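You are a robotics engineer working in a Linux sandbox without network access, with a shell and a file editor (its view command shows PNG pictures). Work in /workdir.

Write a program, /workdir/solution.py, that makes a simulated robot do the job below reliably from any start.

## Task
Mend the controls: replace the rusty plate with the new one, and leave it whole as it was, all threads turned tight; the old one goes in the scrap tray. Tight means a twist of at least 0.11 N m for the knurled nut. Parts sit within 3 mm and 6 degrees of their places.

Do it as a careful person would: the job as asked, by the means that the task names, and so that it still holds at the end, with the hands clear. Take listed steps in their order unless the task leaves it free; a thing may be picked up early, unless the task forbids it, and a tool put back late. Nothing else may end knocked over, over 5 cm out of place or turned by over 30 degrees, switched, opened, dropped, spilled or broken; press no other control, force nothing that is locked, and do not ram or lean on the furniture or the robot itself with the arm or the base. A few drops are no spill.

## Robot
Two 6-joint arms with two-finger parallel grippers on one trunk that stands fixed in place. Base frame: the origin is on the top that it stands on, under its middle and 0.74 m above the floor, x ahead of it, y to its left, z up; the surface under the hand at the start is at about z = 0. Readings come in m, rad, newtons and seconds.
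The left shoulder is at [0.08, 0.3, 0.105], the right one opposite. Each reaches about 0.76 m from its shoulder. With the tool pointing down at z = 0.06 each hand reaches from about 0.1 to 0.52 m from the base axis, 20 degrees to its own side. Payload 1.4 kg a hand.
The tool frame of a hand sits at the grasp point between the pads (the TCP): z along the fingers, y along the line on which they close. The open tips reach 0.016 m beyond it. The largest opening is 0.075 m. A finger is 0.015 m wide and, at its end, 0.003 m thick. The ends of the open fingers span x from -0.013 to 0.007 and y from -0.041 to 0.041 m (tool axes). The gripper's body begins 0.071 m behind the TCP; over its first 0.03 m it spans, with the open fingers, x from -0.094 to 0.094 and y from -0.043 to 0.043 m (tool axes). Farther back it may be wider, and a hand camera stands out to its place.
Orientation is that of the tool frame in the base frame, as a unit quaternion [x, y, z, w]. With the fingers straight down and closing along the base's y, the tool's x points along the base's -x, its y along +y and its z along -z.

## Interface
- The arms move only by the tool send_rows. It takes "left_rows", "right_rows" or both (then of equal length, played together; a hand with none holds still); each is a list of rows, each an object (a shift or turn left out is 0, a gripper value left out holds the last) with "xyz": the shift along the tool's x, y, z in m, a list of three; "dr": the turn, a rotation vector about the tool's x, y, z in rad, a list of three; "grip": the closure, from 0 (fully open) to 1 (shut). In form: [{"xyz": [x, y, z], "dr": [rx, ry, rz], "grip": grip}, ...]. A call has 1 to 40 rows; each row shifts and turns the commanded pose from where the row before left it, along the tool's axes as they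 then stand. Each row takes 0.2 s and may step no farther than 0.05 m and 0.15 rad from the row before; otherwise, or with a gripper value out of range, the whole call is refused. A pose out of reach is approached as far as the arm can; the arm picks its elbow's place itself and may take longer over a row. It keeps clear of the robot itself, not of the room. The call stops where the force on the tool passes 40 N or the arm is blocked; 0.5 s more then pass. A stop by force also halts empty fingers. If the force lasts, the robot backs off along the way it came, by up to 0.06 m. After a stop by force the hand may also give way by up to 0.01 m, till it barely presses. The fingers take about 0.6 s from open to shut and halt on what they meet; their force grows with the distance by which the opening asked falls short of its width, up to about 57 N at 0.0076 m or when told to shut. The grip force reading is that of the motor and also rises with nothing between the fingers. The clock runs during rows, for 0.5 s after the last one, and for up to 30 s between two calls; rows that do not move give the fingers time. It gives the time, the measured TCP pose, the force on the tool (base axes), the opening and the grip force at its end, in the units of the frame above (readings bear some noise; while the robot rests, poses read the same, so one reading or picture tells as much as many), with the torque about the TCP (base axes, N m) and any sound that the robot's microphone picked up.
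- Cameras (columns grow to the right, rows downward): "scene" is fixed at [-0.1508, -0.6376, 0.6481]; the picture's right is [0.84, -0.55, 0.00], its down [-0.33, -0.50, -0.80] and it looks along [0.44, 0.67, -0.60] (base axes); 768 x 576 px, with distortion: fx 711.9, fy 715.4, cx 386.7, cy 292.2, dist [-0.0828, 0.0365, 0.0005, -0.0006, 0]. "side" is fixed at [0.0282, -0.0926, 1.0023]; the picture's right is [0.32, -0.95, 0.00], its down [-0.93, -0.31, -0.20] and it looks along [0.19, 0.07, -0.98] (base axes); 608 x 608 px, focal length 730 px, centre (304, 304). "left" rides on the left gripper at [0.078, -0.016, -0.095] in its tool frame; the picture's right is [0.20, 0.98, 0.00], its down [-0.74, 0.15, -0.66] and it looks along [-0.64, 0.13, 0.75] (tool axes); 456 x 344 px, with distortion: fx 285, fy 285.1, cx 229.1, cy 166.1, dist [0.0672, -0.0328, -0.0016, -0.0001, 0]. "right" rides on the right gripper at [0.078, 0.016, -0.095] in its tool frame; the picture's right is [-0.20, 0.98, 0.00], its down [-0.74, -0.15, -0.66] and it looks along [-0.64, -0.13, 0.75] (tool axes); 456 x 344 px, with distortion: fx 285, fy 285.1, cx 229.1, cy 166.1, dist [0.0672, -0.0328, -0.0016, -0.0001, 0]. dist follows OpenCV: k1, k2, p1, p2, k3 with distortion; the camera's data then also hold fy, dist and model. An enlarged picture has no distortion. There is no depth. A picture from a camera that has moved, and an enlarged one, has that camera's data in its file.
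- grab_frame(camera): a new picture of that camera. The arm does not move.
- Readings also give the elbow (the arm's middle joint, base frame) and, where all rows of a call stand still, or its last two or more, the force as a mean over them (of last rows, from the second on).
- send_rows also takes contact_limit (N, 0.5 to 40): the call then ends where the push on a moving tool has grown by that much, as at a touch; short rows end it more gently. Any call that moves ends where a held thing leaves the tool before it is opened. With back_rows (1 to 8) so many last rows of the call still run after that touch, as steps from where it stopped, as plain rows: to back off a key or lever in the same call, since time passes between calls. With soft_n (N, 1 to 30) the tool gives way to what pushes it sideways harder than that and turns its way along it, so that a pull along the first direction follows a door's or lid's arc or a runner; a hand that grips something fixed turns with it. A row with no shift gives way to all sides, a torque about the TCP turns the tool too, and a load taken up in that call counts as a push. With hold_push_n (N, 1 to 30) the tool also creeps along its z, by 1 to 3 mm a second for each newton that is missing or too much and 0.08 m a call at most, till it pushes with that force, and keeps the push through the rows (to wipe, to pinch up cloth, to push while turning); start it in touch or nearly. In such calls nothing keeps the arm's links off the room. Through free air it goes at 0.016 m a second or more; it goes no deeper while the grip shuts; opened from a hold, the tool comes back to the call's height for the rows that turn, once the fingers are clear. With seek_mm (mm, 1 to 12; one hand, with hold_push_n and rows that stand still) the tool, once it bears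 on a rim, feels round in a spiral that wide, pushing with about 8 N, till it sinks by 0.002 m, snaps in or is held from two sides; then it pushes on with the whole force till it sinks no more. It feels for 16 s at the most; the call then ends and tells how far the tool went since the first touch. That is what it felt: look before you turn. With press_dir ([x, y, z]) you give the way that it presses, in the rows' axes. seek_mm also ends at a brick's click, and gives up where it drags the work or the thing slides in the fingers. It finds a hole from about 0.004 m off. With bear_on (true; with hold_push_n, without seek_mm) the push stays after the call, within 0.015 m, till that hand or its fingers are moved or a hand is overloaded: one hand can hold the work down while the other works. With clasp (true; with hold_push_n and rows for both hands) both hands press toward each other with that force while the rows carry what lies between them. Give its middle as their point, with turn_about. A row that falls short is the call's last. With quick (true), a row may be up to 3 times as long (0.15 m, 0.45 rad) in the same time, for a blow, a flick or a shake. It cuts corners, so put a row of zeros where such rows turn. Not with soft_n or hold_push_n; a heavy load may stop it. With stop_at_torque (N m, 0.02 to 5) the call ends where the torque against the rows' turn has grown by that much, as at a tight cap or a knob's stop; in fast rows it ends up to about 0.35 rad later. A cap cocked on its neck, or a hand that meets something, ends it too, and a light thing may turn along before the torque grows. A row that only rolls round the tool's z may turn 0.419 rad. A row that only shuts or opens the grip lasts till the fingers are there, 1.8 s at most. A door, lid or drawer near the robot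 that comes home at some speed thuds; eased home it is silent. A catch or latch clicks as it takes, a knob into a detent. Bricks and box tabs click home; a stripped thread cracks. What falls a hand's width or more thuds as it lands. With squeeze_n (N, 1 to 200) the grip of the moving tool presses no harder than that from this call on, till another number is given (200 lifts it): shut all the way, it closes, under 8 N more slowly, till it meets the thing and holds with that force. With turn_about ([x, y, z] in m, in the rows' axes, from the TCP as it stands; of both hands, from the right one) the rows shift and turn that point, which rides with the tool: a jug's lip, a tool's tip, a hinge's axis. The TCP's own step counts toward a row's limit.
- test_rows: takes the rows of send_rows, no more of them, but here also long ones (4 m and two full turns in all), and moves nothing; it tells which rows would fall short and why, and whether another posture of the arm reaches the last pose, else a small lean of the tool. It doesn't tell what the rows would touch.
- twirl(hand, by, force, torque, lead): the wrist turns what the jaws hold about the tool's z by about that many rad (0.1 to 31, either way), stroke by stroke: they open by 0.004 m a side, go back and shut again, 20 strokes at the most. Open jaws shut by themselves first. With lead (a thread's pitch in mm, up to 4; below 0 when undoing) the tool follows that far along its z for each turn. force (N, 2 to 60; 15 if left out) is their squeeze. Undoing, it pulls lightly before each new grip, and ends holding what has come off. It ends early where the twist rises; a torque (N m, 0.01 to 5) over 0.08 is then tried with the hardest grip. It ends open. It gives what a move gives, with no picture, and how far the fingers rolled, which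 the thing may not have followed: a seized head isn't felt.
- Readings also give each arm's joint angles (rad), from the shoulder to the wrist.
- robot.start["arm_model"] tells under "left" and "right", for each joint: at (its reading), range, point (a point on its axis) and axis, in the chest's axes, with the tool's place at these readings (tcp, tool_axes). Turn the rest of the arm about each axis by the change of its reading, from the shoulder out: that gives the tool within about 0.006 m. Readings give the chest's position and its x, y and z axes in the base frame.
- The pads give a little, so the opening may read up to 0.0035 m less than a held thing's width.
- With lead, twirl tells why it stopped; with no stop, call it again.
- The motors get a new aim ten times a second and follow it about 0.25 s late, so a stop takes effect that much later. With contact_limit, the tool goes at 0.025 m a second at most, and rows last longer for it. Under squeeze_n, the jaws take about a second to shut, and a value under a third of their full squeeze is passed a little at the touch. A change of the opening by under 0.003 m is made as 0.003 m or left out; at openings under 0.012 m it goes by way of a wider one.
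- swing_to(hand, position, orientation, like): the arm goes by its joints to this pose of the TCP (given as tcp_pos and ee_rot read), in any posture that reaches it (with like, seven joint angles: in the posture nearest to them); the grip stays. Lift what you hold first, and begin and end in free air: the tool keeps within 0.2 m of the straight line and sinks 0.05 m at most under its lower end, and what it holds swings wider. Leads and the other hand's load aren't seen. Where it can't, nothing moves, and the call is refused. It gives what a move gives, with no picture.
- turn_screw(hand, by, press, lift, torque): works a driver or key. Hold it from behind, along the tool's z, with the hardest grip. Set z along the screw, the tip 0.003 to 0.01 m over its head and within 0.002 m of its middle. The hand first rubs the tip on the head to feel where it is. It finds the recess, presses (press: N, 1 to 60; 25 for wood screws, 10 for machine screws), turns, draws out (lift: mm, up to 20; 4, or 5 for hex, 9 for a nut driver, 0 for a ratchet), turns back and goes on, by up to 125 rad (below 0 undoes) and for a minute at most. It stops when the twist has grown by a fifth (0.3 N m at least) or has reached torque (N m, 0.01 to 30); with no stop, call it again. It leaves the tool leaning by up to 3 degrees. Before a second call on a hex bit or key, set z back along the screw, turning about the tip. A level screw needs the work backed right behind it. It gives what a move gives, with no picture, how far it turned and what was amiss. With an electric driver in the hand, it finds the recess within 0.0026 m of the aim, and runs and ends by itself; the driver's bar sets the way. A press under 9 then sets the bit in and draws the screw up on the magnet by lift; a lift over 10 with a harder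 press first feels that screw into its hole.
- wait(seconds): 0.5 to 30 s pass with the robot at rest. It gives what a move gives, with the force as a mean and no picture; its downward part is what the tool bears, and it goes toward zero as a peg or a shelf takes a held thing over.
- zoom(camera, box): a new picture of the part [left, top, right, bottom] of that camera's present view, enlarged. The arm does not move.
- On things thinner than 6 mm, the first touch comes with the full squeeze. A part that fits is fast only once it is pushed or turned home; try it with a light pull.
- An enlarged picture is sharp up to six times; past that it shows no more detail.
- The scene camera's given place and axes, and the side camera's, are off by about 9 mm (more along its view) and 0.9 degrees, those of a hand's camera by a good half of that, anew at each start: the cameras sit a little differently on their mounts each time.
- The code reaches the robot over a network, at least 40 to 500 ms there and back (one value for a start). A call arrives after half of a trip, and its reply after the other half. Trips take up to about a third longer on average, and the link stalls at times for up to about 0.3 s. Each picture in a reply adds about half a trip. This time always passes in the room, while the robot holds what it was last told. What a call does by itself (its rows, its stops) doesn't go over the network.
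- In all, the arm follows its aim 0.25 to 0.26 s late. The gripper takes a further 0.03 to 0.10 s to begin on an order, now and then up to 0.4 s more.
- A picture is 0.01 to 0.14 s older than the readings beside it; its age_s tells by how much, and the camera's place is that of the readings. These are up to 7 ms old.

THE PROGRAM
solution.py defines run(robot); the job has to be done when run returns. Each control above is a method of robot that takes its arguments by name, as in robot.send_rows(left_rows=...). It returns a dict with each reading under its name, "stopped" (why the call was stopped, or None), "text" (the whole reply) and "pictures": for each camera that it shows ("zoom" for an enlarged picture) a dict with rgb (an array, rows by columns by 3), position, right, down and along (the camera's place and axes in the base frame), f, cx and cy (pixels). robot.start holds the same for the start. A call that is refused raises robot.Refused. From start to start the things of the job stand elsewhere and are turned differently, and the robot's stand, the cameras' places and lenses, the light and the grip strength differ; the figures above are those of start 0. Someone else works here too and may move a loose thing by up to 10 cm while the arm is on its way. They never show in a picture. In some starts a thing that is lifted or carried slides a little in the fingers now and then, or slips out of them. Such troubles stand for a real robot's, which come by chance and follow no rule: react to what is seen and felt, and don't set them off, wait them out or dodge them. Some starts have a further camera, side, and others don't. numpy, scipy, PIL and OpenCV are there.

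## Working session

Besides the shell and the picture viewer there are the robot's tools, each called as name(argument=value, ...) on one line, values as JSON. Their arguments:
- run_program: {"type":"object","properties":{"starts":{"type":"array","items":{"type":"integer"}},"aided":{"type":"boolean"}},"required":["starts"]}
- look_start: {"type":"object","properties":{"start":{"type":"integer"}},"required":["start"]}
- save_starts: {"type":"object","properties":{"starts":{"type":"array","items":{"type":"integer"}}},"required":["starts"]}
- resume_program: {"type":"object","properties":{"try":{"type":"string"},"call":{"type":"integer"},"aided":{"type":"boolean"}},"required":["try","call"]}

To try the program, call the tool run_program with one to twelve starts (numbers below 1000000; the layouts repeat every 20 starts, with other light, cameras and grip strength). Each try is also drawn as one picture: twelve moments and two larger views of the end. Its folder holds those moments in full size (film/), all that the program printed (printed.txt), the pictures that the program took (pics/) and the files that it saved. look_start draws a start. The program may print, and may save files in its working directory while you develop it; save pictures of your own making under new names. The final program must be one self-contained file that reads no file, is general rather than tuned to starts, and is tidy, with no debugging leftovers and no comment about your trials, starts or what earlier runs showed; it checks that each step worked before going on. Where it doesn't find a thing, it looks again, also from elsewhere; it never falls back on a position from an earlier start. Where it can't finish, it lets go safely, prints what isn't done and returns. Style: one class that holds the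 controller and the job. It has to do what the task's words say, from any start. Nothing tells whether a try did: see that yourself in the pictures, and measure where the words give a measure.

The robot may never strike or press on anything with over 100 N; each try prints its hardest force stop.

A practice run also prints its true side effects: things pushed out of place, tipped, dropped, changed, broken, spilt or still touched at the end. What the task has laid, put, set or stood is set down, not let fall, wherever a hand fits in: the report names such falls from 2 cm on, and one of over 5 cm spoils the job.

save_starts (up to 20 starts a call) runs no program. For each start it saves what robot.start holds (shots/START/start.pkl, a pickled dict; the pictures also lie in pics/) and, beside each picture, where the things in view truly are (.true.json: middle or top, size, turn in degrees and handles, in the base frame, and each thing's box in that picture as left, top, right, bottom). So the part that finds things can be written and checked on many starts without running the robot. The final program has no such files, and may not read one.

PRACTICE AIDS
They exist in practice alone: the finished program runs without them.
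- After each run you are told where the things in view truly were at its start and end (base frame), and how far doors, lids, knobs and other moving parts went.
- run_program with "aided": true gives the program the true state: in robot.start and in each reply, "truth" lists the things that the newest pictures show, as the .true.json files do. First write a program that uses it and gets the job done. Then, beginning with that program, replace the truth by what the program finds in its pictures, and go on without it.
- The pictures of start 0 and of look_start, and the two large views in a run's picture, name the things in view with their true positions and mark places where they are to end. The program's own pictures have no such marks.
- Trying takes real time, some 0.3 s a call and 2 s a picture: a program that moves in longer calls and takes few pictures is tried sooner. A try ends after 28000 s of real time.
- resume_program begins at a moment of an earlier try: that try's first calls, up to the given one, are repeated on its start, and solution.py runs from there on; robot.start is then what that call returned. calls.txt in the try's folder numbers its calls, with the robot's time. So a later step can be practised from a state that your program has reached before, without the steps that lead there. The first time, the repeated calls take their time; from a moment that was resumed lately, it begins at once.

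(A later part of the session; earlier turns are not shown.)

View /workdir/v/a.png

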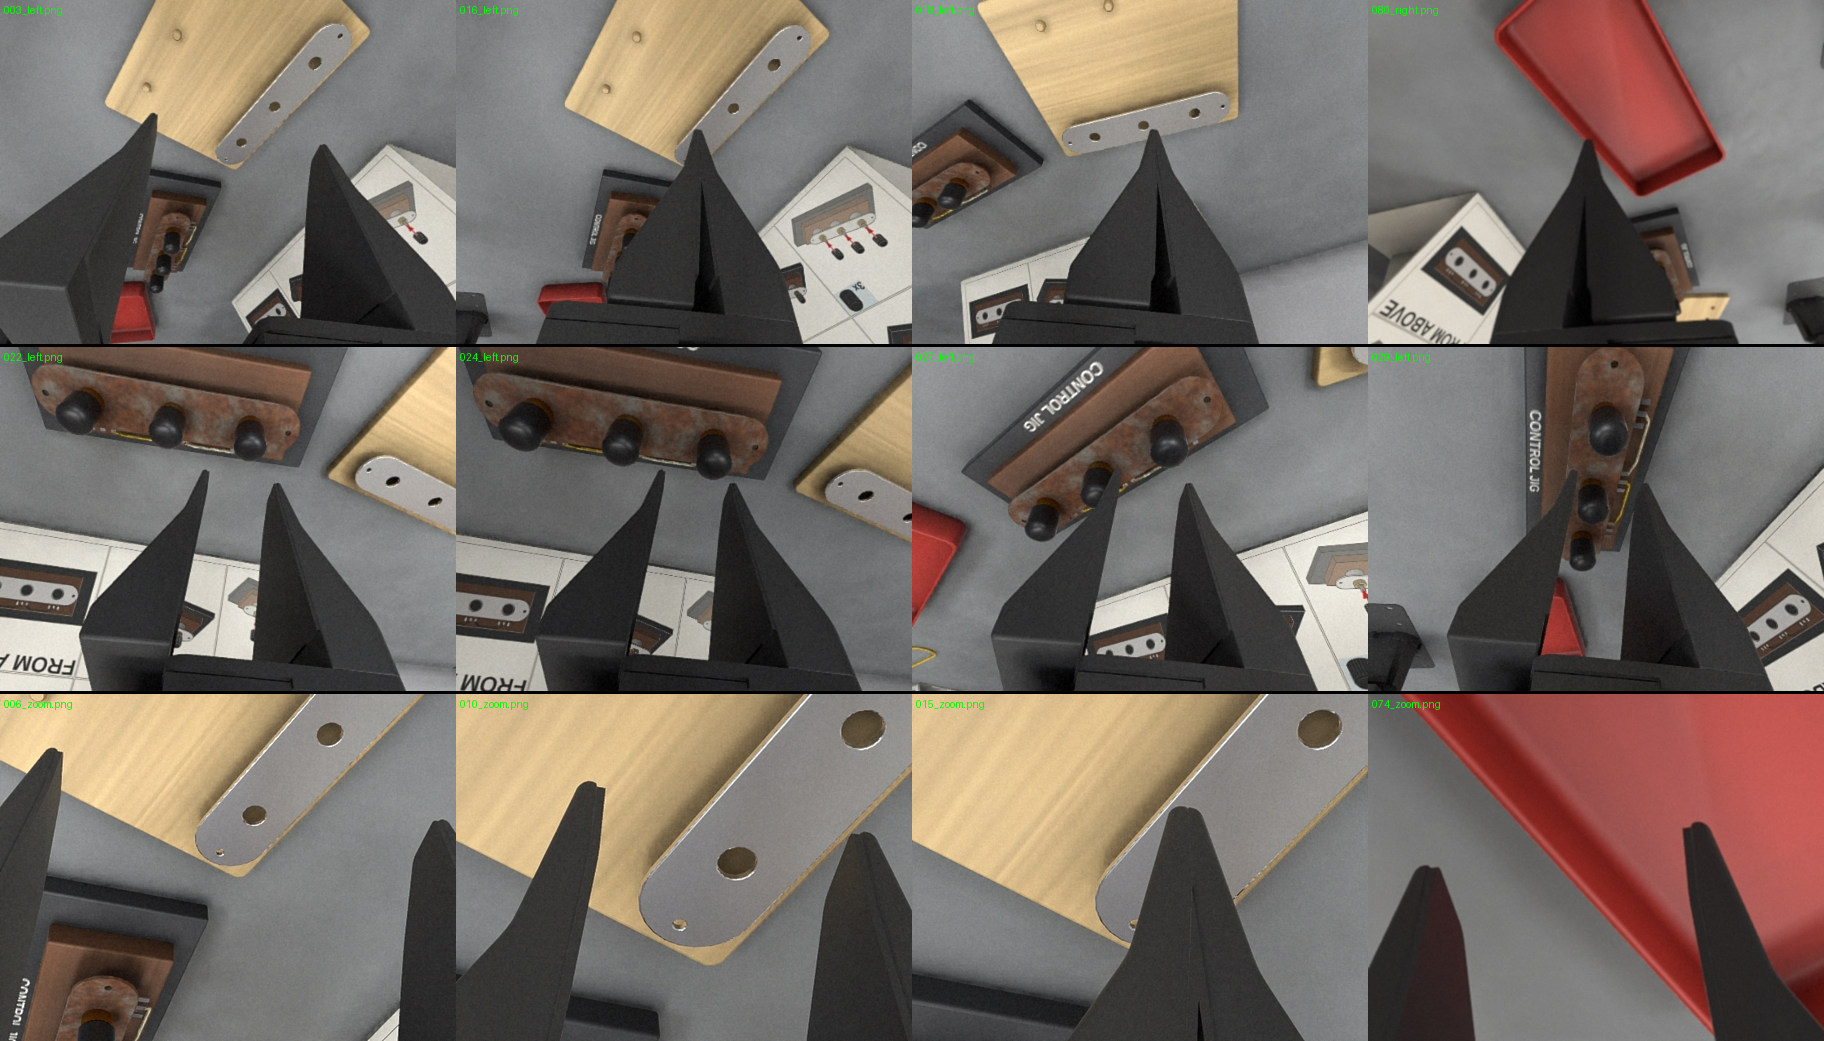

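```bash
cd /workdir; cat > vis0.py <<'EOF'
import numpy as np, cv2
from scipy.spatial.transform import Rotation as Ro
def T_of(R,p):
    T=np.eye(4);T[:3,:3]=R;T[:3,3]=p;return T
def inv(T): return T_of(T[:3,:3].T,-T[:3,:3].T@T[:3,3])
def app(T,P): return np.asarray(P)@T[:3,:3].T+T[:3,3]
def expm(x): return T_of(Ro.from_rotvec(x[3:]).as_matrix(),x[:3])
def logm(T): return np.r_[T[:3,3],Ro.from_matrix(T[:3,:3]).as_rotvec()]
def tool_T(r,h): return T_of(Ro.from_quat(r[h+'_ee_rot']).as_matrix(),np.array(r[h+'_tcp_pos']))
def cam_T(p): return T_of(Ro.from_matrix(np.stack([p['right'],p['down'],p['along']],1)).as_matrix(),p['position'])
class View:
    def __init__(s,p,white=None):
        rgb=p['rgb'];s.f=p['f'];s.c=np.array([p['cx'],p['cy']])-0.5
        if 'dist' in p:
            K=np.array([[s.f,0,s.c[0]],[0,p['fy'],s.c[1]],[0,0,1]]);K2=K.copy();K2[1,1]=s.f
            m=cv2.initUndistortRectifyMap(K,np.array(p['dist'],float),None,K2,rgb.shape[1::-1],cv2.CV_32FC1)
            rgb=cv2.remap(rgb,*m,cv2.INTER_CUBIC,borderMode=cv2.BORDER_REPLICATE)
        s.rgb=rgb;s.h,s.w=rgb.shape[:2];s.T=cam_T(p)
        x=rgb.astype(np.float32)
        if white is None:
            m=x.mean(2);sat=(x.max(2)-x.min(2))/(m+1);ok=(sat<0.2)&(m>70)&(m<190)
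            white=np.median(x[ok],0) if ok.sum()>200 else np.ones(3)*128
        s.white=white;x=x/white
        r,g,b=x[...,0],x[...,1],x[...,2];t=r+g+b+0.15
        s.ch={'lum':np.log(t/3+0.03),'warm':3*(r-b)/t,'yellow':3*(g-b)/t,'red':3*(r-g)/t}
        s.ch['dark']=-s.ch['lum'];s.ch['cool']=-s.ch['warm'];s.ch['black']=s.ch['dark']*0.5+s.ch['cool']
    def px(s,P): return P[...,:2]/P[...,2:]*s.f+s.c
    def sample(s,img,u):
        sh=u.shape[:-1];u=u.reshape(-1,u.shape[-2],2).astype(np.float32)
        return cv2.remap(img.astype(np.float32),u[...,0],u[...,1],cv2.INTER_LINEAR,borderMode=cv2.BORDER_REPLICATE).reshape(sh)
def box(lx,ly,z0,z1,r):
    return np.array([[sx*(lx/2-r),sy*(ly/2-r),z] for sx in(-1,1) for sy in(-1,1) for z in(z0+r,z1-r)])
def lathe(prof,c=(0,0),n=32):
    a=np.arange(n)*2*np.pi/n
    return np.concatenate([np.stack([c[0]+r*np.cos(a),c[1]+r*np.sin(a),np.full(n,z)],1) for r,z in prof])
def stadium(l,w,z0,z1):
    return np.concatenate([lathe([(w/2,z0),(w/2,z1)],(0,s*(l-w)/2)) for s in(-1,1)])
def outline(v,V,r,step):
    """V: vertices in camera frame -> 3D points on the silhouette, image normals"""
    u=v.px(V);idx=cv2.convexHull(u.astype(np.float32),returnPoints=False)[:,0]
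    a,b=idx,np.roll(idx,-1);d=u[b]-u[a];L=np.linalg.norm(d,axis=1);cum=np.r_[0,np.cumsum(L)]
    t=np.arange(step/2,cum[-1],step);k=np.searchsorted(cum,t)-1;fr=(t-cum[k])/L[k]
    za,zb=V[a[k],2],V[b[k],2];fr=fr*za/(fr*za+(1-fr)*zb)
    P=V[a[k]]+fr[:,None]*(V[b[k]]-V[a[k]]);n=np.stack([d[k,1],-d[k,0]],1)/L[k,None]
    N=np.c_[n,-(n*P[:,:2]).sum(1)/P[:,2]];N/=np.linalg.norm(N,axis=1)[:,None]
    return P+r*N,n,a[k],b[k],fr
def fingers(w):
    out=[]
    for s in(-1,1):
        for sec in([(0.0165,0.005,0.005,0.0035),(0.0,0.008,0.016,0.007),(-0.012,0.008,0.022,0.009)],[(-0.004,0.008,0.018,0.007),(-0.075,0.016,0.06,0.028)]):
            out.append(np.array([[-s*x,s*(w/2+y),z] for z,xa,xb,t in sec for x in(xa,-xb) for y in(0,t)]))
    return out
def hull_px(v,V):
    V=V.copy();V[:,2]=np.maximum(V[:,2],0.004)
    return cv2.convexHull(np.clip(v.px(V),-3000,3000).astype(np.float32)).round().astype(np.int32)
def hand_mask(v,Tct,w,grow):
    m=np.zeros((v.h,v.w),np.uint8)
    for F in fingers(w)+[box(0.06,0.09,-0.1,-0.071,0)]:
        H=hull_px(v,app(Tct,F));cv2.fillConvexPoly(m,H,1);cv2.polylines(m,[H],True,1,int(2*grow+1))
    return m
def samples(v,Tco,solids,mask,step,grow=2):
    """solids: top first; (verts, r, channel or None)"""
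    m=mask.copy();out=[]
    for i,(V,r,ch) in enumerate(solids):
        Vc=app(Tco,V)
        if Vc[:,2].min()<0.01: continue
        if ch:
            P,n,a,b,fr=outline(v,Vc,r,step);u=v.px(P)
            ok=(u[:,0]>3)&(u[:,0]<v.w-4)&(u[:,1]>3)&(u[:,1]<v.h-4)
            ui=u[ok].round().astype(int);ok[ok]=m[ui[:,1],ui[:,0]]==0
            if ok.any(): out.append((i,ch,P[ok],n[ok],a[ok],b[ok],fr[ok]))
        H=hull_px(v,Vc);cv2.fillConvexPoly(m,H,1);cv2.polylines(m,[H],True,1,int(2*(grow+r*v.f/Vc[:,2].mean())+1))
    return out
def find_edges(v,ch,u,n,reach):
    t=np.arange(-reach-3,reach+3.01,0.5);tan=np.stack([-n[:,1],n[:,0]],1)
    pr=sum(v.sample(v.ch[ch],u[:,None]+t[None,:,None]*n[:,None]+k*tan[:,None]) for k in(-1.5,0,1.5))/3
    sg=2.0;x=np.arange(-6,7);ker=x*np.exp(-x*x/(2*sg*sg));ker/=ker[x>0].sum()
    g=-cv2.filter2D(pr,-1,ker[None].astype(np.float32))[:,5:-5];t=t[5:-5]
    k=np.argmax((g*np.exp(-0.5*(t/reach)**2))[:,1:-1],1)+1;i=np.arange(len(k))
    for _ in range(3):
        k=np.clip(k+(g[i,k+1]>g[i,k])*1-(g[i,k-1]>g[i,k])*1,1,len(t)-2)
    a,b,c=g[i,k-1],g[i,k],g[i,k+1]
    d=t[k]+0.5*np.clip(0.5*(a-c)/np.minimum(a-2*b+c,-1e-6),-1,1)
    return d,b*((b>=a)&(b>=c))
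def jac(v,P,n):
    N=np.c_[n,-(n*P[:,:2]).sum(1)/P[:,2]]*(v.f/P[:,2:])
    return np.c_[N,np.cross(P,N)]
def refine(v,Tco,solids,mask,reaches=(12,8,6,4,3,2,2),prior=(0.02,0.1),step=4):
    T0=Tco
    for reach in reaches:
        S=samples(v,Tco,solids,mask,step)
        if not S: return Tco,0,9,[]
        J=[];d=[];w=[]
        for i,ch,P,n,*_ in S:
            dd,g=find_edges(v,ch,v.px(P),n,reach);J.append(jac(v,P,n));d.append(dd);w.append(np.clip((g-0.05)/0.15,0,1))
        J=np.concatenate(J);d=np.concatenate(d);w=np.concatenate(w);x=np.zeros(6)
        e=logm(Tco@inv(T0));W=np.diag([1/prior[0]**2]*3+[1/prior[1]**2]*3)
        for it in range(6):
            res=d-J@x;sc=max(0.4,reach/3*0.7**it);ww=w/(1+(res/sc)**2)**2
            x=np.linalg.solve(J.T@(ww[:,None]*J)/4+W,J.T@(ww*d)/4-W@e)
        Tco=expm(x)@Tco
    res=d-J@x;good=(np.abs(res)<1)&(w>0.3)
    return Tco,good.mean(),np.sqrt((res[good]**2).mean()),(S,d,w,res)
def coarse(v,Tco,solids,mask,span=0.04,dstep=0.003,yaws=np.radians([-8,-4,0,4,8]),off=4):
    S=samples(v,Tco,solids,mask*0,8);best=(-1e9,None)
    g=np.arange(-span,span+1e-9,dstep);D=np.stack(np.meshgrid(g,g,[0]),-1).reshape(-1,3)
    bl={s[1]:cv2.GaussianBlur(v.ch[s[1]],(0,0),off/2) for s in S}
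    for yaw in yaws:
        Ty=Tco@expm(np.r_[0,0,0,0,0,yaw]);sc=0
        for i,ch,P,n,*_ in samples(v,Ty,solids,mask*0,8):
            u=v.px(P[None]+(D@Tco[:3,:3].T)[:,None])
            ok=(u[...,0]>3)&(u[...,0]<v.w-4)&(u[...,1]>3)&(u[...,1]<v.h-4)&(v.sample(mask,u)<0.01)
            sc=sc+(np.clip(v.sample(bl[ch],u-off*n)-v.sample(bl[ch],u+off*n),-0.3,0.5)*ok).sum(1)
        k=np.argmax(sc)
        if sc[k]>best[0]: best=(sc[k],Tco@expm(np.r_[D[k],0,0,yaw]))
    return best[1]
def draw(v,Tco,solids,mask,k=2):
    im=cv2.resize(v.rgb,None,fx=k,fy=k,interpolation=cv2.INTER_CUBIC)
    for i,ch,P,n,*_ in samples(v,Tco,solids,mask,4):
        for u in v.px(P): cv2.circle(im,tuple(((u+0.5)*k-0.5).round().astype(int)),1,(0,255,0),-1)
    cs,_=cv2.findContours(cv2.resize(mask,None,fx=k,fy=k),cv2.RETR_LIST,cv2.CHAIN_APPROX_NONE);cv2.drawContours(im,cs,-1,(0,128,255),1)
    return im
def tile(ims,out,cols):
    h=max(i.shape[0] for i in ims);w=max(i.shape[1] for i in ims);rows=-(-len(ims)//cols)
    W=np.zeros((h*rows,w*cols,3),np.uint8)
    for k,i in enumerate(ims): W[k//cols*h:k//cols*h+i.shape[0],k%cols*w:k%cols*w+i.shape[1]]=i
    cv2.imwrite(out,W[...,::-1])
G=dict(bz=0.014,br=0.0015,wl=0.16,ww=0.06,wz=0.028,wr=0.001,kr=0.0095,kz0=0.052,kz1=0.067,kz2=0.071,kr2=0.005)
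def jig(G=G):
    S=[(lathe([(G['kr'],G['kz0']),(G['kr'],G['kz1']),(G['kr2']*0.4+G['kr']*0.6,G['kz1']*0.35+G['kz2']*0.65),(G['kr2'],G['kz2'])],(0,y)),0,'black') for y in(-0.048,0,0.048)]
    S+=[(stadium(0.16,0.034,0.042,0.044),0,None),(box(0.016,0.116,0.028,0.04,0)+[0.021,0,0],0,None)]
    S+=[(box(G['ww'],G['wl'],G['bz'],G['wz'],G['wr']),G['wr'],'warm'),(box(0.09,0.2,0,G['bz'],G['br']),G['br'],'dark')]
    return S
EOF
cat > t1.py <<'EOF'
from vis0 import *
import pickle,sys
ims=[];res=[]
for s in (0,5,7,15):
    start,log=pickle.load(open(f'runs/004_start{s}/log.pkl','rb'))
    c=[t for t in start['truth'] if t['name']=='rusty plate'][0]['centre'];Tj=T_of(np.eye(3),[c[0],c[1],0])
    for tag,r,p in log:
        h,k=tag.split()[:2]
        if k!='jig': continue
        v=View(p);Tt=tool_T(r,h);Tct=inv(v.T)@Tt;mask=hand_mask(v,Tct,r[h+'_width'],10)
        T=coarse(v,inv(v.T)@Tj,jig(),mask)
        T,q,rms,_=refine(v,T,jig(),mask)
        true_tool=Tj@inv(T)@Tct
        E=logm(inv(Tt)@true_tool)
        Ew=np.r_[true_tool[:3,3]-Tt[:3,3],Ro.from_matrix(true_tool[:3,:3]@Tt[:3,:3].T).as_rotvec()]
        if s in(0,5): print(s,h,np.round(r[h+'_joint angles'],2)[[0,6]],r[h+'_tcp_pos'][2],'q %.2f %.2f'%(q,rms),'tool',(E[:3]*1e3).round(1),np.degrees(E[3:]).round(1),'world',(Ew[:3]*1e3).round(1),np.degrees(Ew[3:]).round(1))
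        ims.append(draw(v,T,jig(),mask,1.3));res.append((s,h,r,p,T,q))
tile(ims[:36:4],'v/a.png',3);pickle.dump(res,open('fit1.pkl','wb'))
EOF
time python3 t1.py
```

```text
0 left [0.89 0.89] 0.1255 q 0.62 0.37 tool [-3.  16.8  2.2] [-4.3  1.5  0.6] world [ 3.  16.8 -2.3] [ 4.3  1.4 -0.6]
0 left [0.89 0.89] 0.1028 q 0.52 0.31 tool [-1.4 18.4  0.7] [-3.5  1.8  0.6] world [ 1.4 18.4 -0.8] [ 3.5  1.8 -0.6]
0 left [0.98 0.19] 0.1004 q 0.67 0.31 tool [13.1 19.1  0.1] [-1.9  4.   0.5] world [ 4.3 22.7 -0.1] [ 4.2  1.5 -0.5]
0 left [ 1.07 -0.49] 0.0982 q 0.56 0.21 tool [35.   7.6 -7.2] [-0.9  0.6 -0.4] world [ 7.3 35.   7.3] [ 0.6 -0.9  0.4]
0 left [ 1.06 -0.5 ] 0.1204 q 0.80 0.31 tool [25.2 10.8  1.7] [2.5 4.3 0.7] world [10.6 25.3 -1.6] [ 4.2  2.5 -0.7]
0 left [0.98 0.18] 0.125 q 0.67 0.30 tool [14.5 17.   0.4] [-1.9  3.8  0.8] world [ 2.3 22.2 -0.4] [ 4.1  1.3 -0.8]
0 left [0.97 0.97] 0.1247 q 0.62 0.37 tool [-4.1 18.   2.4] [-4.4  1.3  0.8] world [ 4.2 18.  -2.4] [ 4.4  1.3 -0.8]
0 left [0.97 0.97] 0.1018 q 0.48 0.48 tool [-1.6 17.3  1.3] [-5.   0.3 -0.6] world [ 1.6 17.3 -1.2] [5.  0.3 0.6]
0 left [1.04 0.25] 0.101 q 0.63 0.31 tool [12.6 20.3  0.6] [-2.3  4.1  0.5] world [ 5.5 23.2 -0.7] [ 4.5  1.3 -0.5]
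0 left [ 1.12 -0.44] 0.0984 q 0.64 0.28 tool [26.7 12.9  1.4] [2.1 4.6 0.4] world [12.6 26.8 -1.4] [ 4.6  2.1 -0.4]
0 left [ 1.13 -0.44] 0.1252 q 0.56 0.31 tool [-19.7  12.5   1.4] [2.  3.3 0.2] world [ 12.6 -19.6  -1.3] [ 3.2  2.  -0.2]
0 left [1.05 0.24] 0.1239 q 0.62 0.30 tool [14.1 18.4  0.8] [-2.2  3.8  0.9] world [ 3.4 22.9 -0.9] [ 4.3  1.1 -0.9]
0 left [1.04 1.03] 0.1252 q 0.61 0.41 tool [-4.6 19.   4.3] [-4.6  0.7  1.5] world [ 4.8 18.7 -5.1] [ 4.7  0.6 -1.4]
0 left [1.04 1.04] 0.0973 q 0.48 0.46 tool [-6.3 19.8  3. ] [-4.8  1.5 -0.4] world [ 6.3 19.7 -2.8] [4.8 1.5 0.4]
0 left [1.1  0.31] 0.099 q 0.59 0.31 tool [10.  22.5  2.3] [-2.4  5.   0.5] world [ 8.8 22.9 -2.8] [ 5.2  1.8 -0.5]
0 left [ 1.17 -0.39] 0.0961 q 0.66 0.25 tool [25.4 13.5  2.7] [1.3 5.4 0.4] world [13.1 25.6 -2.8] [ 5.3  1.4 -0.4]
0 left [ 1.17 -0.39] 0.1057 q 0.55 0.34 tool [31.  12.9  5.8] [0.3 1.6 1.2] world [12.6 30.9 -7. ] [ 1.6  0.2 -1.2]
0 left [1.11 0.3 ] 0.1081 q 0.54 0.33 tool [11.1 22.8  4.4] [-2.   3.8  0.8] world [ 9.  23.5 -5.6] [ 4.1  1.1 -0.7]
0 right [0.82 0.82] 0.1253 q 0.61 0.32 tool [-0.4  1.1  2.3] [-0.9 -0.3 -2.2] world [ 0.4  1.1 -2.3] [ 0.9 -0.3  2.2]
0 right [0.82 0.82] 0.1037 q 0.57 0.25 tool [0.5 0.7 1.6] [-1.2 -0.8 -2.3] world [-0.5  0.7 -1.6] [ 1.2 -0.8  2.3]
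0 right [0.91 0.12] 0.1002 q 0.65 0.31 tool [2.2 0.9 2.3] [-1.4 -2.  -2.4] world [-2.2 -0.9 -2.3] [ 2.4 -0.5  2.4]
0 right [ 1.01 -0.55] 0.1002 q 0.69 0.27 tool [-1.8  0.9  4.4] [-0.6 -0.6 -2.1] world [-0.9  1.8 -4.4] [0.6 0.6 2.1]
0 right [ 1.01 -0.56] 0.1228 q 0.66 0.26 tool [-3.5  1.4  5.3] [-0.6 -0.3 -2.1] world [-1.4  3.4 -5.3] [0.3 0.6 2.1]
0 right [0.92 0.11] 0.1257 q 0.80 0.33 tool [-6.3 -5.1  1. ] [-4.7  2.4 -2.7] world [ 8.   1.  -1.1] [1.5 5.  2.7]
0 right [0.92 0.91] 0.1261 q 0.62 0.27 tool [-0.   1.1  2.4] [-0.8 -0.2 -2.3] world [ 0.   1.1 -2.4] [ 0.8 -0.2  2.3]
0 right [0.92 0.91] 0.1022 q 0.53 0.42 tool [1.  0.  1.9] [-1.  -0.4 -1.4] world [-1.   0.1 -1.9] [ 1.  -0.4  1.4]
0 right [0.99 0.2 ] 0.1003 q 0.52 0.29 tool [0.9 1.9 2. ] [-0.7 -1.1 -2.2] world [-2.   0.7 -2. ] [ 1.3 -0.3  2.2]
0 right [ 1.08 -0.48] 0.1 q 0.66 0.27 tool [-1.9  0.9  4.6] [-0.6 -0.3 -1.9] world [-0.9  1.9 -4.6] [0.3 0.6 1.9]
0 right [ 1.08 -0.48] 0.1231 q 0.67 0.30 tool [-3.2  0.7  4.8] [-0.6  0.1 -1.7] world [-0.7  3.2 -4.8] [-0.1  0.6  1.7]
0 right [0.99 0.18] 0.1254 q 0.53 0.34 tool [-1.3  2.2  4.2] [-0.7 -0.3 -1.9] world [-0.7  2.4 -4.2] [0.7 0.3 1.9]
0 right [0.99 0.98] 0.1264 q 0.58 0.26 tool [0.7 1.3 2.6] [-0.7 -0.4 -2.5] world [-0.7  1.3 -2.6] [ 0.7 -0.5  2.4]
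0 right [0.99 0.98] 0.0981 q 0.58 0.32 tool [1.7 1.  2.9] [-0.6 -1.4 -2.5] world [-1.8  0.9 -2.9] [ 0.7 -1.4  2.5]
0 right [1.05 0.26] 0.1013 q 0.52 0.33 tool [0.1 1.9 2.3] [-0.2 -0.3 -2. ] world [-1.4  1.3 -2.2] [ 0.4 -0.1  2. ]
0 right [ 1.13 -0.43] 0.0985 q 0.67 0.27 tool [-2.   1.1  5.3] [-0.4 -0.4 -2.2] world [-1.1  2.  -5.3] [0.4 0.4 2.2]
0 right [ 1.14 -0.43] 0.1234 q 0.72 0.26 tool [-2.7  1.   5.4] [-0.3 -0.5 -2.2] world [-1.   2.7 -5.4] [0.5 0.3 2.2]
0 right [1.06 0.25] 0.1245 q 0.60 0.30 tool [-0.8  3.2  2.7] [-0.6  0.4 -2.4] world [-1.8  2.8 -2.7] [0.2 0.7 2.4]
5 left [0.69 0.69] 0.124 q 0.57 0.31 tool [  0.2 -13.5   1.8] [ 1.2 -4.3  2.8] world [ -0.2 -13.5  -1.8] [-1.2 -4.3 -2.8]
5 left [0.69 0.69] 0.1035 q 0.61 0.39 tool [  0.1 -13.4   1.8] [ 1.3 -5.5  3.4] world [ -0.1 -13.4  -1.8] [-1.3 -5.5 -3.4]
5 left [ 0.78 -0.01] 0.1013 q 0.61 0.27 tool [ -9.2 -13.5   1.6] [-1.8 -3.8  2.8] world [ -3.2 -16.   -1.6] [-1.4 -4.  -2.8]
5 left [ 0.87 -0.69] 0.0997 q 0.59 0.29 tool [-15.9  -5.6   0.9] [-3.5 -2.   2.9] world [ -5.4 -16.   -0.9] [-1.9 -3.5 -2.9]
5 left [ 0.87 -0.69] 0.122 q 0.62 0.29 tool [-16.1  -5.6   1.1] [-3.4 -1.5  2.8] world [ -5.5 -16.2  -1.2] [-1.5 -3.4 -2.8]
5 left [ 0.79 -0.02] 0.1255 q 0.56 0.30 tool [ -9.4 -15.5   1.2] [-1.9 -3.6  3.2] world [ -4.7 -17.6  -1.2] [-1.3 -3.8 -3.2]
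5 left [0.79 0.78] 0.126 q 0.52 0.38 tool [  2.1 -15.8   2.3] [ 1.5 -4.1  3. ] world [ -2.2 -15.8  -2.3] [-1.5 -4.1 -3. ]
5 left [0.79 0.79] 0.1011 q 0.58 0.20 tool [  0.5 -15.    1.9] [ 1.8 -4.1  3.2] world [ -0.5 -15.   -1.8] [-1.8 -4.1 -3.2]
5 left [0.87 0.08] 0.1017 q 0.61 0.35 tool [ -8.3 -15.9   1.6] [-1.9 -3.9  2.6] world [ -5.4 -17.1  -1.6] [-1.5 -4.1 -2.6]
5 left [ 0.95 -0.61] 0.0993 q 0.50 0.25 tool [30.6 -7.   1.9] [-3.4 -1.8  2.8] world [-7.2 30.5 -1.8] [-1.8 -3.5 -2.8]
5 left [ 0.96 -0.61] 0.1237 q 0.59 0.27 tool [-17.2  -5.8   1.8] [-2.9 -1.7  2.9] world [ -5.8 -17.2  -1.9] [-1.7 -2.9 -2.9]
5 left [0.88 0.07] 0.1247 q 0.51 0.35 tool [ -8.9 -17.8   1.4] [-1.9 -3.7  2.9] world [ -6.7 -18.7  -1.4] [-1.3 -3.9 -2.9]
5 left [0.88 0.87] 0.1267 q 0.55 0.26 tool [ -0.3 -16.2   5.2] [ 2.4 -2.9  3.3] world [  0.2 -16.2  -5.2] [-2.4 -2.9 -3.3]
5 left [0.88 0.87] 0.0991 q 0.60 0.28 tool [ -1.4 -17.6  -7.6] [0.7 0.6 2.8] world [  1.4 -17.7   7.4] [-0.7  0.6 -2.8]
5 left [0.94 0.15] 0.1004 q 0.68 0.38 tool [ -8.2 -17.7   2.5] [-2.3 -4.   2.6] world [ -6.8 -18.3  -2.4] [-1.2 -4.4 -2.6]
5 left [ 1.02 -0.55] 0.0989 q 0.66 0.25 tool [-15.8   2.1   0.5] [ 3.  -2.   2.7] world [  2.2 -15.8  -0.5] [-2.   3.  -2.7]
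5 left [ 1.02 -0.55] 0.1277 q 0.70 0.23 tool [-19.8  -8.6   2.6] [-3.5 -1.7  2.9] world [ -8.5 -19.8  -2.6] [-1.7 -3.5 -2.9]
5 left [0.94 0.14] 0.1237 q 0.65 0.38 tool [ -8.3 -20.4   2.4] [-2.2 -4.   3. ] world [ -8.9 -20.1  -2.3] [-1.4 -4.3 -3. ]
5 right [0.81 0.81] 0.1267 q 0.45 0.37 tool [ 0.1 -3.8  4.7] [ 1.3  1.4 -1.2] world [-0.1 -3.8 -4.7] [-1.3  1.4  1.2]
5 right [0.82 0.82] 0.1019 q 0.69 0.35 tool [ 3.  -4.7  6.1] [ 1.  -2.  -1.9] world [-3.  -4.7 -6.1] [-1.  -2.   1.9]
5 right [0.89 0.09] 0.1007 q 0.69 0.29 tool [ 8.  -4.8  3.6] [-0.4 -0.3 -1.9] world [-2.2 -9.1 -3.6] [0.5 0.1 1.9]
5 right [ 0.97 -0.59] 0.0993 q 0.81 0.32 tool [10.3 -1.3  5.9] [-1.1  0.7 -1.4] world [  1.2 -10.3  -5.8] [-0.6  1.1  1.4]
5 right [ 0.97 -0.6 ] 0.1234 q 0.74 0.28 tool [ 9.7 -1.7  6. ] [-1.2  0.5 -1.5] world [ 1.6 -9.7 -6. ] [-0.5  1.2  1.5]
5 right [0.89 0.08] 0.125 q 0.65 0.22 tool [ 9.3 -3.   3.8] [-0.3 -0.2 -2.2] world [-4.2 -8.8 -3.9] [0.4 0.  2.2]
5 right [0.89 0.88] 0.127 q 0.57 0.28 tool [ 2.7 -3.2  5.1] [ 1.8  0.4 -1.8] world [-2.7 -3.2 -5.2] [-1.8  0.3  1.8]
5 right [0.89 0.88] 0.0997 q 0.58 0.29 tool [ 2.8 -3.   4.9] [ 1.7  0.6 -2. ] world [-2.8 -3.  -4.9] [-1.7  0.6  2. ]
5 right [0.96 0.16] 0.1007 q 0.52 0.24 tool [ 6.4 -3.5  4.6] [ 0.9  0.6 -1.7] world [-2.  -7.  -4.6] [-1.1 -0.2  1.7]
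5 right [ 1.03 -0.53] 0.0981 q 0.60 0.28 tool [ 8.8 -1.2  6.7] [-0.5  1.2 -1.6] world [ 1.1 -8.8 -6.6] [-1.2  0.6  1.6]
5 right [ 1.03 -0.54] 0.1215 q 0.61 0.30 tool [ 8.4 -1.3  6.9] [-0.7  1.1 -1.5] world [ 1.3 -8.4 -6.9] [-1.1  0.7  1.5]
5 right [ 1.03 -0.54] 0.1222 q 0.61 0.29 tool [ 8.4 -1.3  6.9] [-0.7  1.1 -1.5] world [ 1.3 -8.4 -6.9] [-1.1  0.7  1.5]
real	0m12.439s
user	0m12.377s
sys	0m0.482s
```

View /workdir/v/a.png

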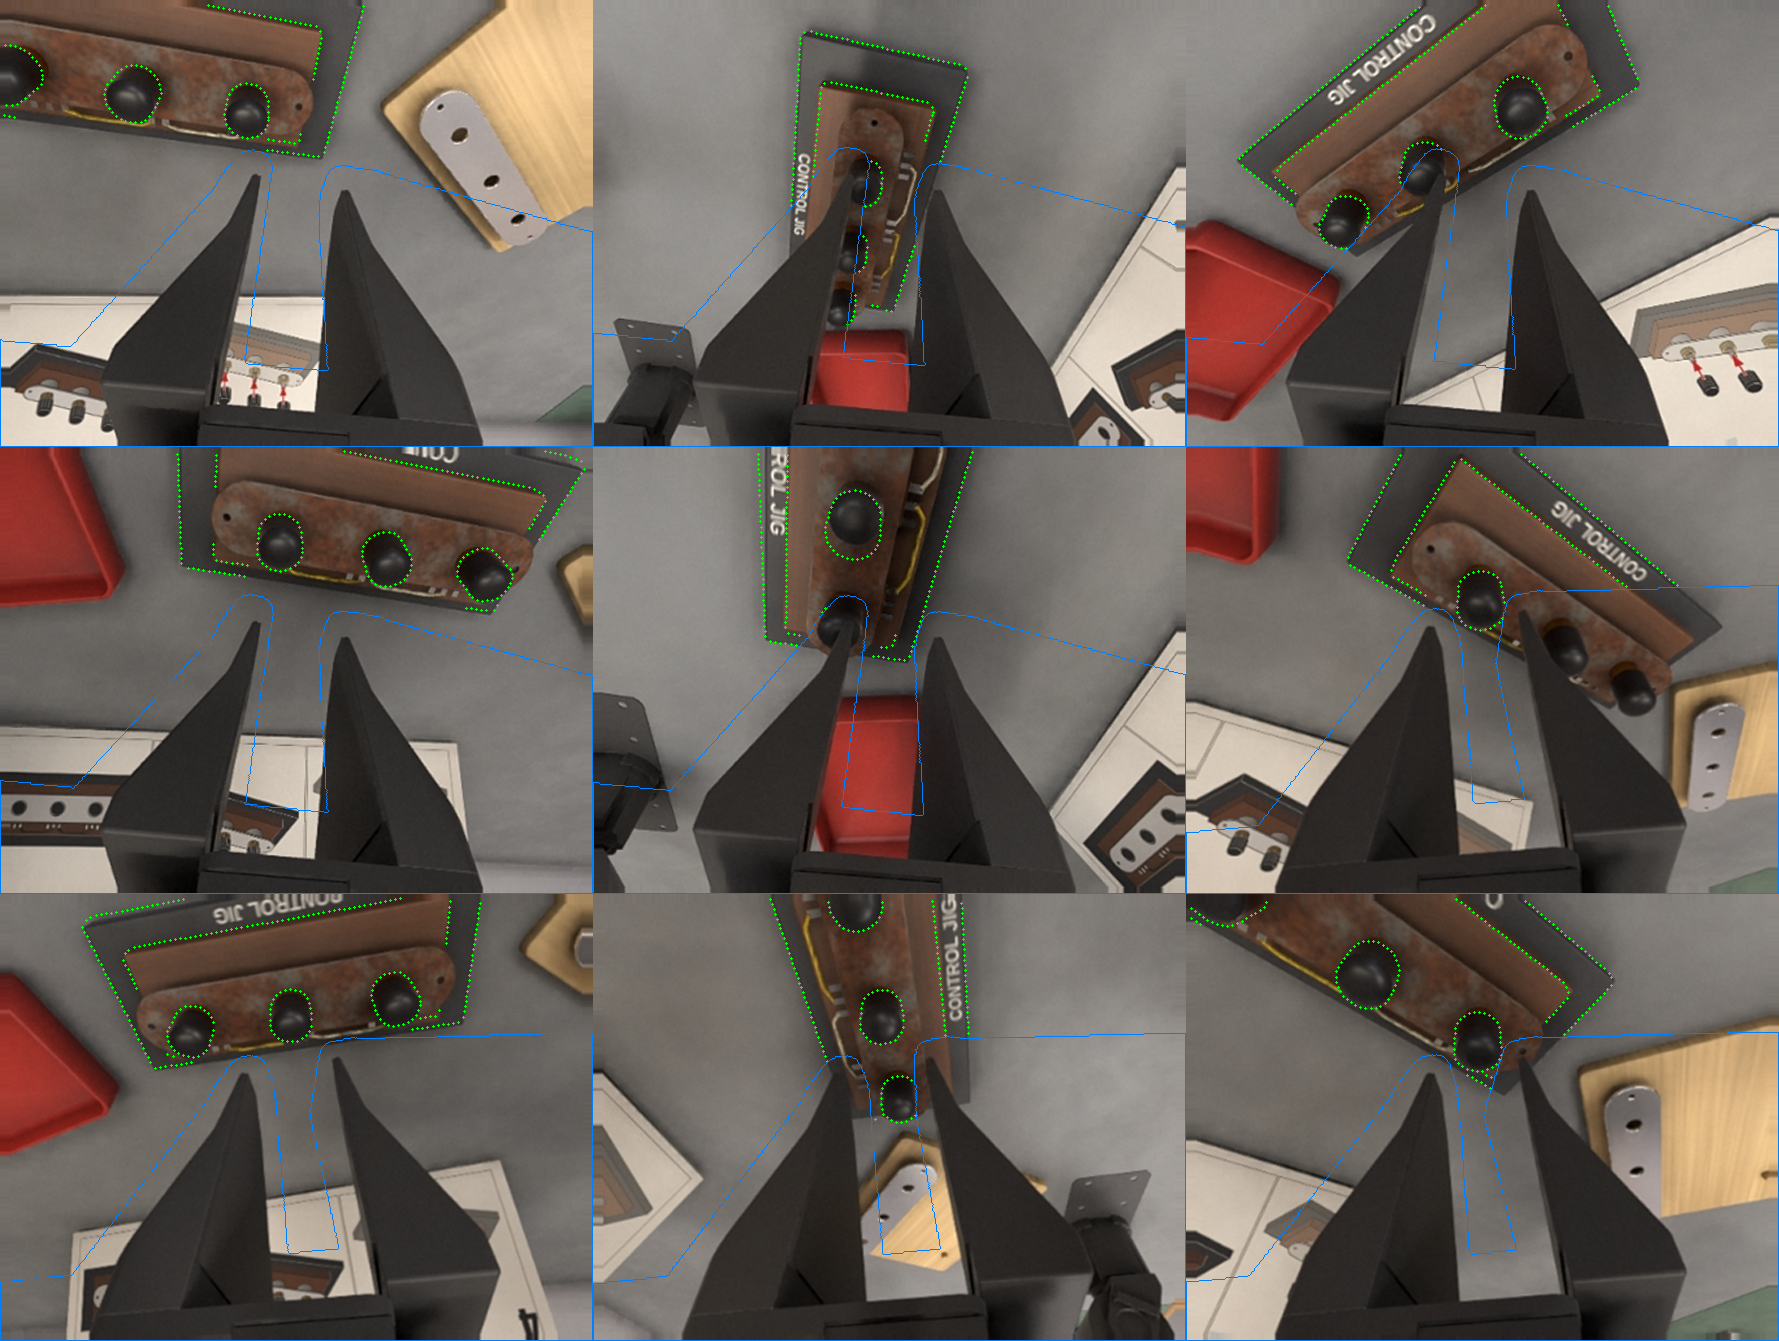

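```bash
cd /workdir; python3 - <<'EOF'
import re
s=open('vis0.py').read()
a=s.index('def fingers');b=s.index('def hull_px')
s=s[:a]+'''def fingers(w):
    out=[]
    for s in(-1,1):
        for sec in([(0.0165,0.004,-0.005,0.003),(0.0,0.008,-0.02,0.007)],[(0.0,0.008,-0.02,0.007),(-0.068,0.016,-0.06,0.024)]):
            out.append(np.array([[x,s*(w/2+y),z] for z,xa,xb,t in sec for x in(xa,xb) for y in(0,t)]))
    return out
'''+s[b:]
s=s.replace("box(0.06,0.09,-0.1,-0.071,0)","box(0.044,0.09,-0.1,-0.071,0)")
open('vis0.py','w').write(s)
EOF
cat > t2.py <<'EOF'
from vis0 import *
import pickle
res=pickle.load(open('fit1.pkl','rb'))
D=[]
for s,h,r,p,T,q in res:
    v=View(p);Tct=inv(v.T)@tool_T(r,h);D.append([v,hand_mask(v,Tct,r[h+'_width'],10),T,q])
keys=list(G);g=dict(G)
for it in range(7):
    H=np.zeros((len(keys),)*2);b=np.zeros(len(keys));qs=[]
    for d in D:
        v,mask,T,q=d
        T,q,rms,(S,_,_,_)=refine(v,T,jig(g),mask,reaches=(5,3) if it<4 else(2,));d[2]=T;d[3]=q;qs.append(q)
        if q<np.median([x[3] for x in D])-0.1: continue
        S=samples(v,T,jig(g),mask,4);J=[];Jg=[];dd=[];w=[]
        for i,ch,P,n,a,bb,fr in S:
            e,gr=find_edges(v,ch,v.px(P),n,3);j=jac(v,P,n);J.append(j);dd.append(e);w.append(np.clip((gr-0.05)/0.15,0,1));cols=[]
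            for k in keys:
                g2=dict(g);g2[k]+=1e-4;V0,r0,_=jig(g)[i];V1,r1,_=jig(g2)[i];dV=(V1-V0)@T[:3,:3].T
                dP=dV[a]*(1-fr[:,None])+dV[bb]*fr[:,None]
                cols.append(((j[:,:3]*dP).sum(1)+np.linalg.norm(j[:,:3],axis=1)*(r1-r0))/1e-4)
            Jg.append(np.stack(cols,1))
        J=np.concatenate(J);Jg=np.concatenate(Jg);dd=np.concatenate(dd);w=np.concatenate(w)/(1+(dd/(1.5 if it<3 else 0.7))**2)
        A=J.T@(w[:,None]*J);Bm=J.T@(w[:,None]*Jg);H+=Jg.T@(w[:,None]*Jg)-Bm.T@np.linalg.solve(A,Bm);b+=Jg.T@(w*dd)-Bm.T@np.linalg.solve(A,J.T@(w*dd))
    fix=np.array([1e12 if k in('kz2',) else 1e6 for k in keys])
    x=np.linalg.solve(H+np.diag(fix),b)*1.3
    for k,dx in zip(keys,x): g[k]+=dx
    print(np.median(qs).round(2),{k:round(float(x*1e3),2) for k,x in g.items()})
pickle.dump([(a[0],a[1],a[2],a[3],d[2],d[3]) for a,d in zip(res,D)],open('fit2.pkl','wb'))
tile([draw(d[0],d[2],jig(g),d[1],2) for d in (D[2],D[4],D[30],D[50])],'v/a.png',2)
EOF
time python3 t2.py
```

```text
0.61 {'bz': 13.69, 'br': 3.26, 'wl': 160.02, 'ww': 64.0, 'wz': 26.87, 'wr': 2.18, 'kr': 8.83, 'kz0': 51.37, 'kz1': 66.08, 'kz2': 71.0, 'kr2': 2.69}
0.95 {'bz': 12.58, 'br': 2.84, 'wl': 159.93, 'ww': 63.93, 'wz': 25.94, 'wr': 1.8, 'kr': 8.88, 'kz0': 50.48, 'kz1': 65.29, 'kz2': 71.0, 'kr2': 1.13}
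0.95 {'bz': 12.41, 'br': 2.77, 'wl': 159.95, 'ww': 63.93, 'wz': 25.92, 'wr': 2.01, 'kr': 8.88, 'kz0': 50.35, 'kz1': 65.16, 'kz2': 71.0, 'kr2': 0.73}
0.96 {'bz': 12.3, 'br': 2.76, 'wl': 159.96, 'ww': 63.95, 'wz': 25.82, 'wr': 2.01, 'kr': 8.9, 'kz0': 50.27, 'kz1': 65.06, 'kz2': 71.0, 'kr2': 0.49}
0.96 {'bz': 12.32, 'br': 2.8, 'wl': 159.94, 'ww': 63.93, 'wz': 25.8, 'wr': 1.97, 'kr': 8.9, 'kz0': 50.26, 'kz1': 65.05, 'kz2': 71.0, 'kr2': 0.43}
0.96 {'bz': 12.27, 'br': 2.76, 'wl': 159.94, 'ww': 63.93, 'wz': 25.8, 'wr': 2.0, 'kr': 8.9, 'kz0': 50.24, 'kz1': 65.04, 'kz2': 71.0, 'kr2': 0.36}
0.96 {'bz': 12.28, 'br': 2.78, 'wl': 159.94, 'ww': 63.93, 'wz': 25.78, 'wr': 1.98, 'kr': 8.9, 'kz0': 50.23, 'kz1': 65.04, 'kz2': 71.0, 'kr2': 0.34}
real	0m30.927s
user	0m30.278s
sys	0m0.920s
```

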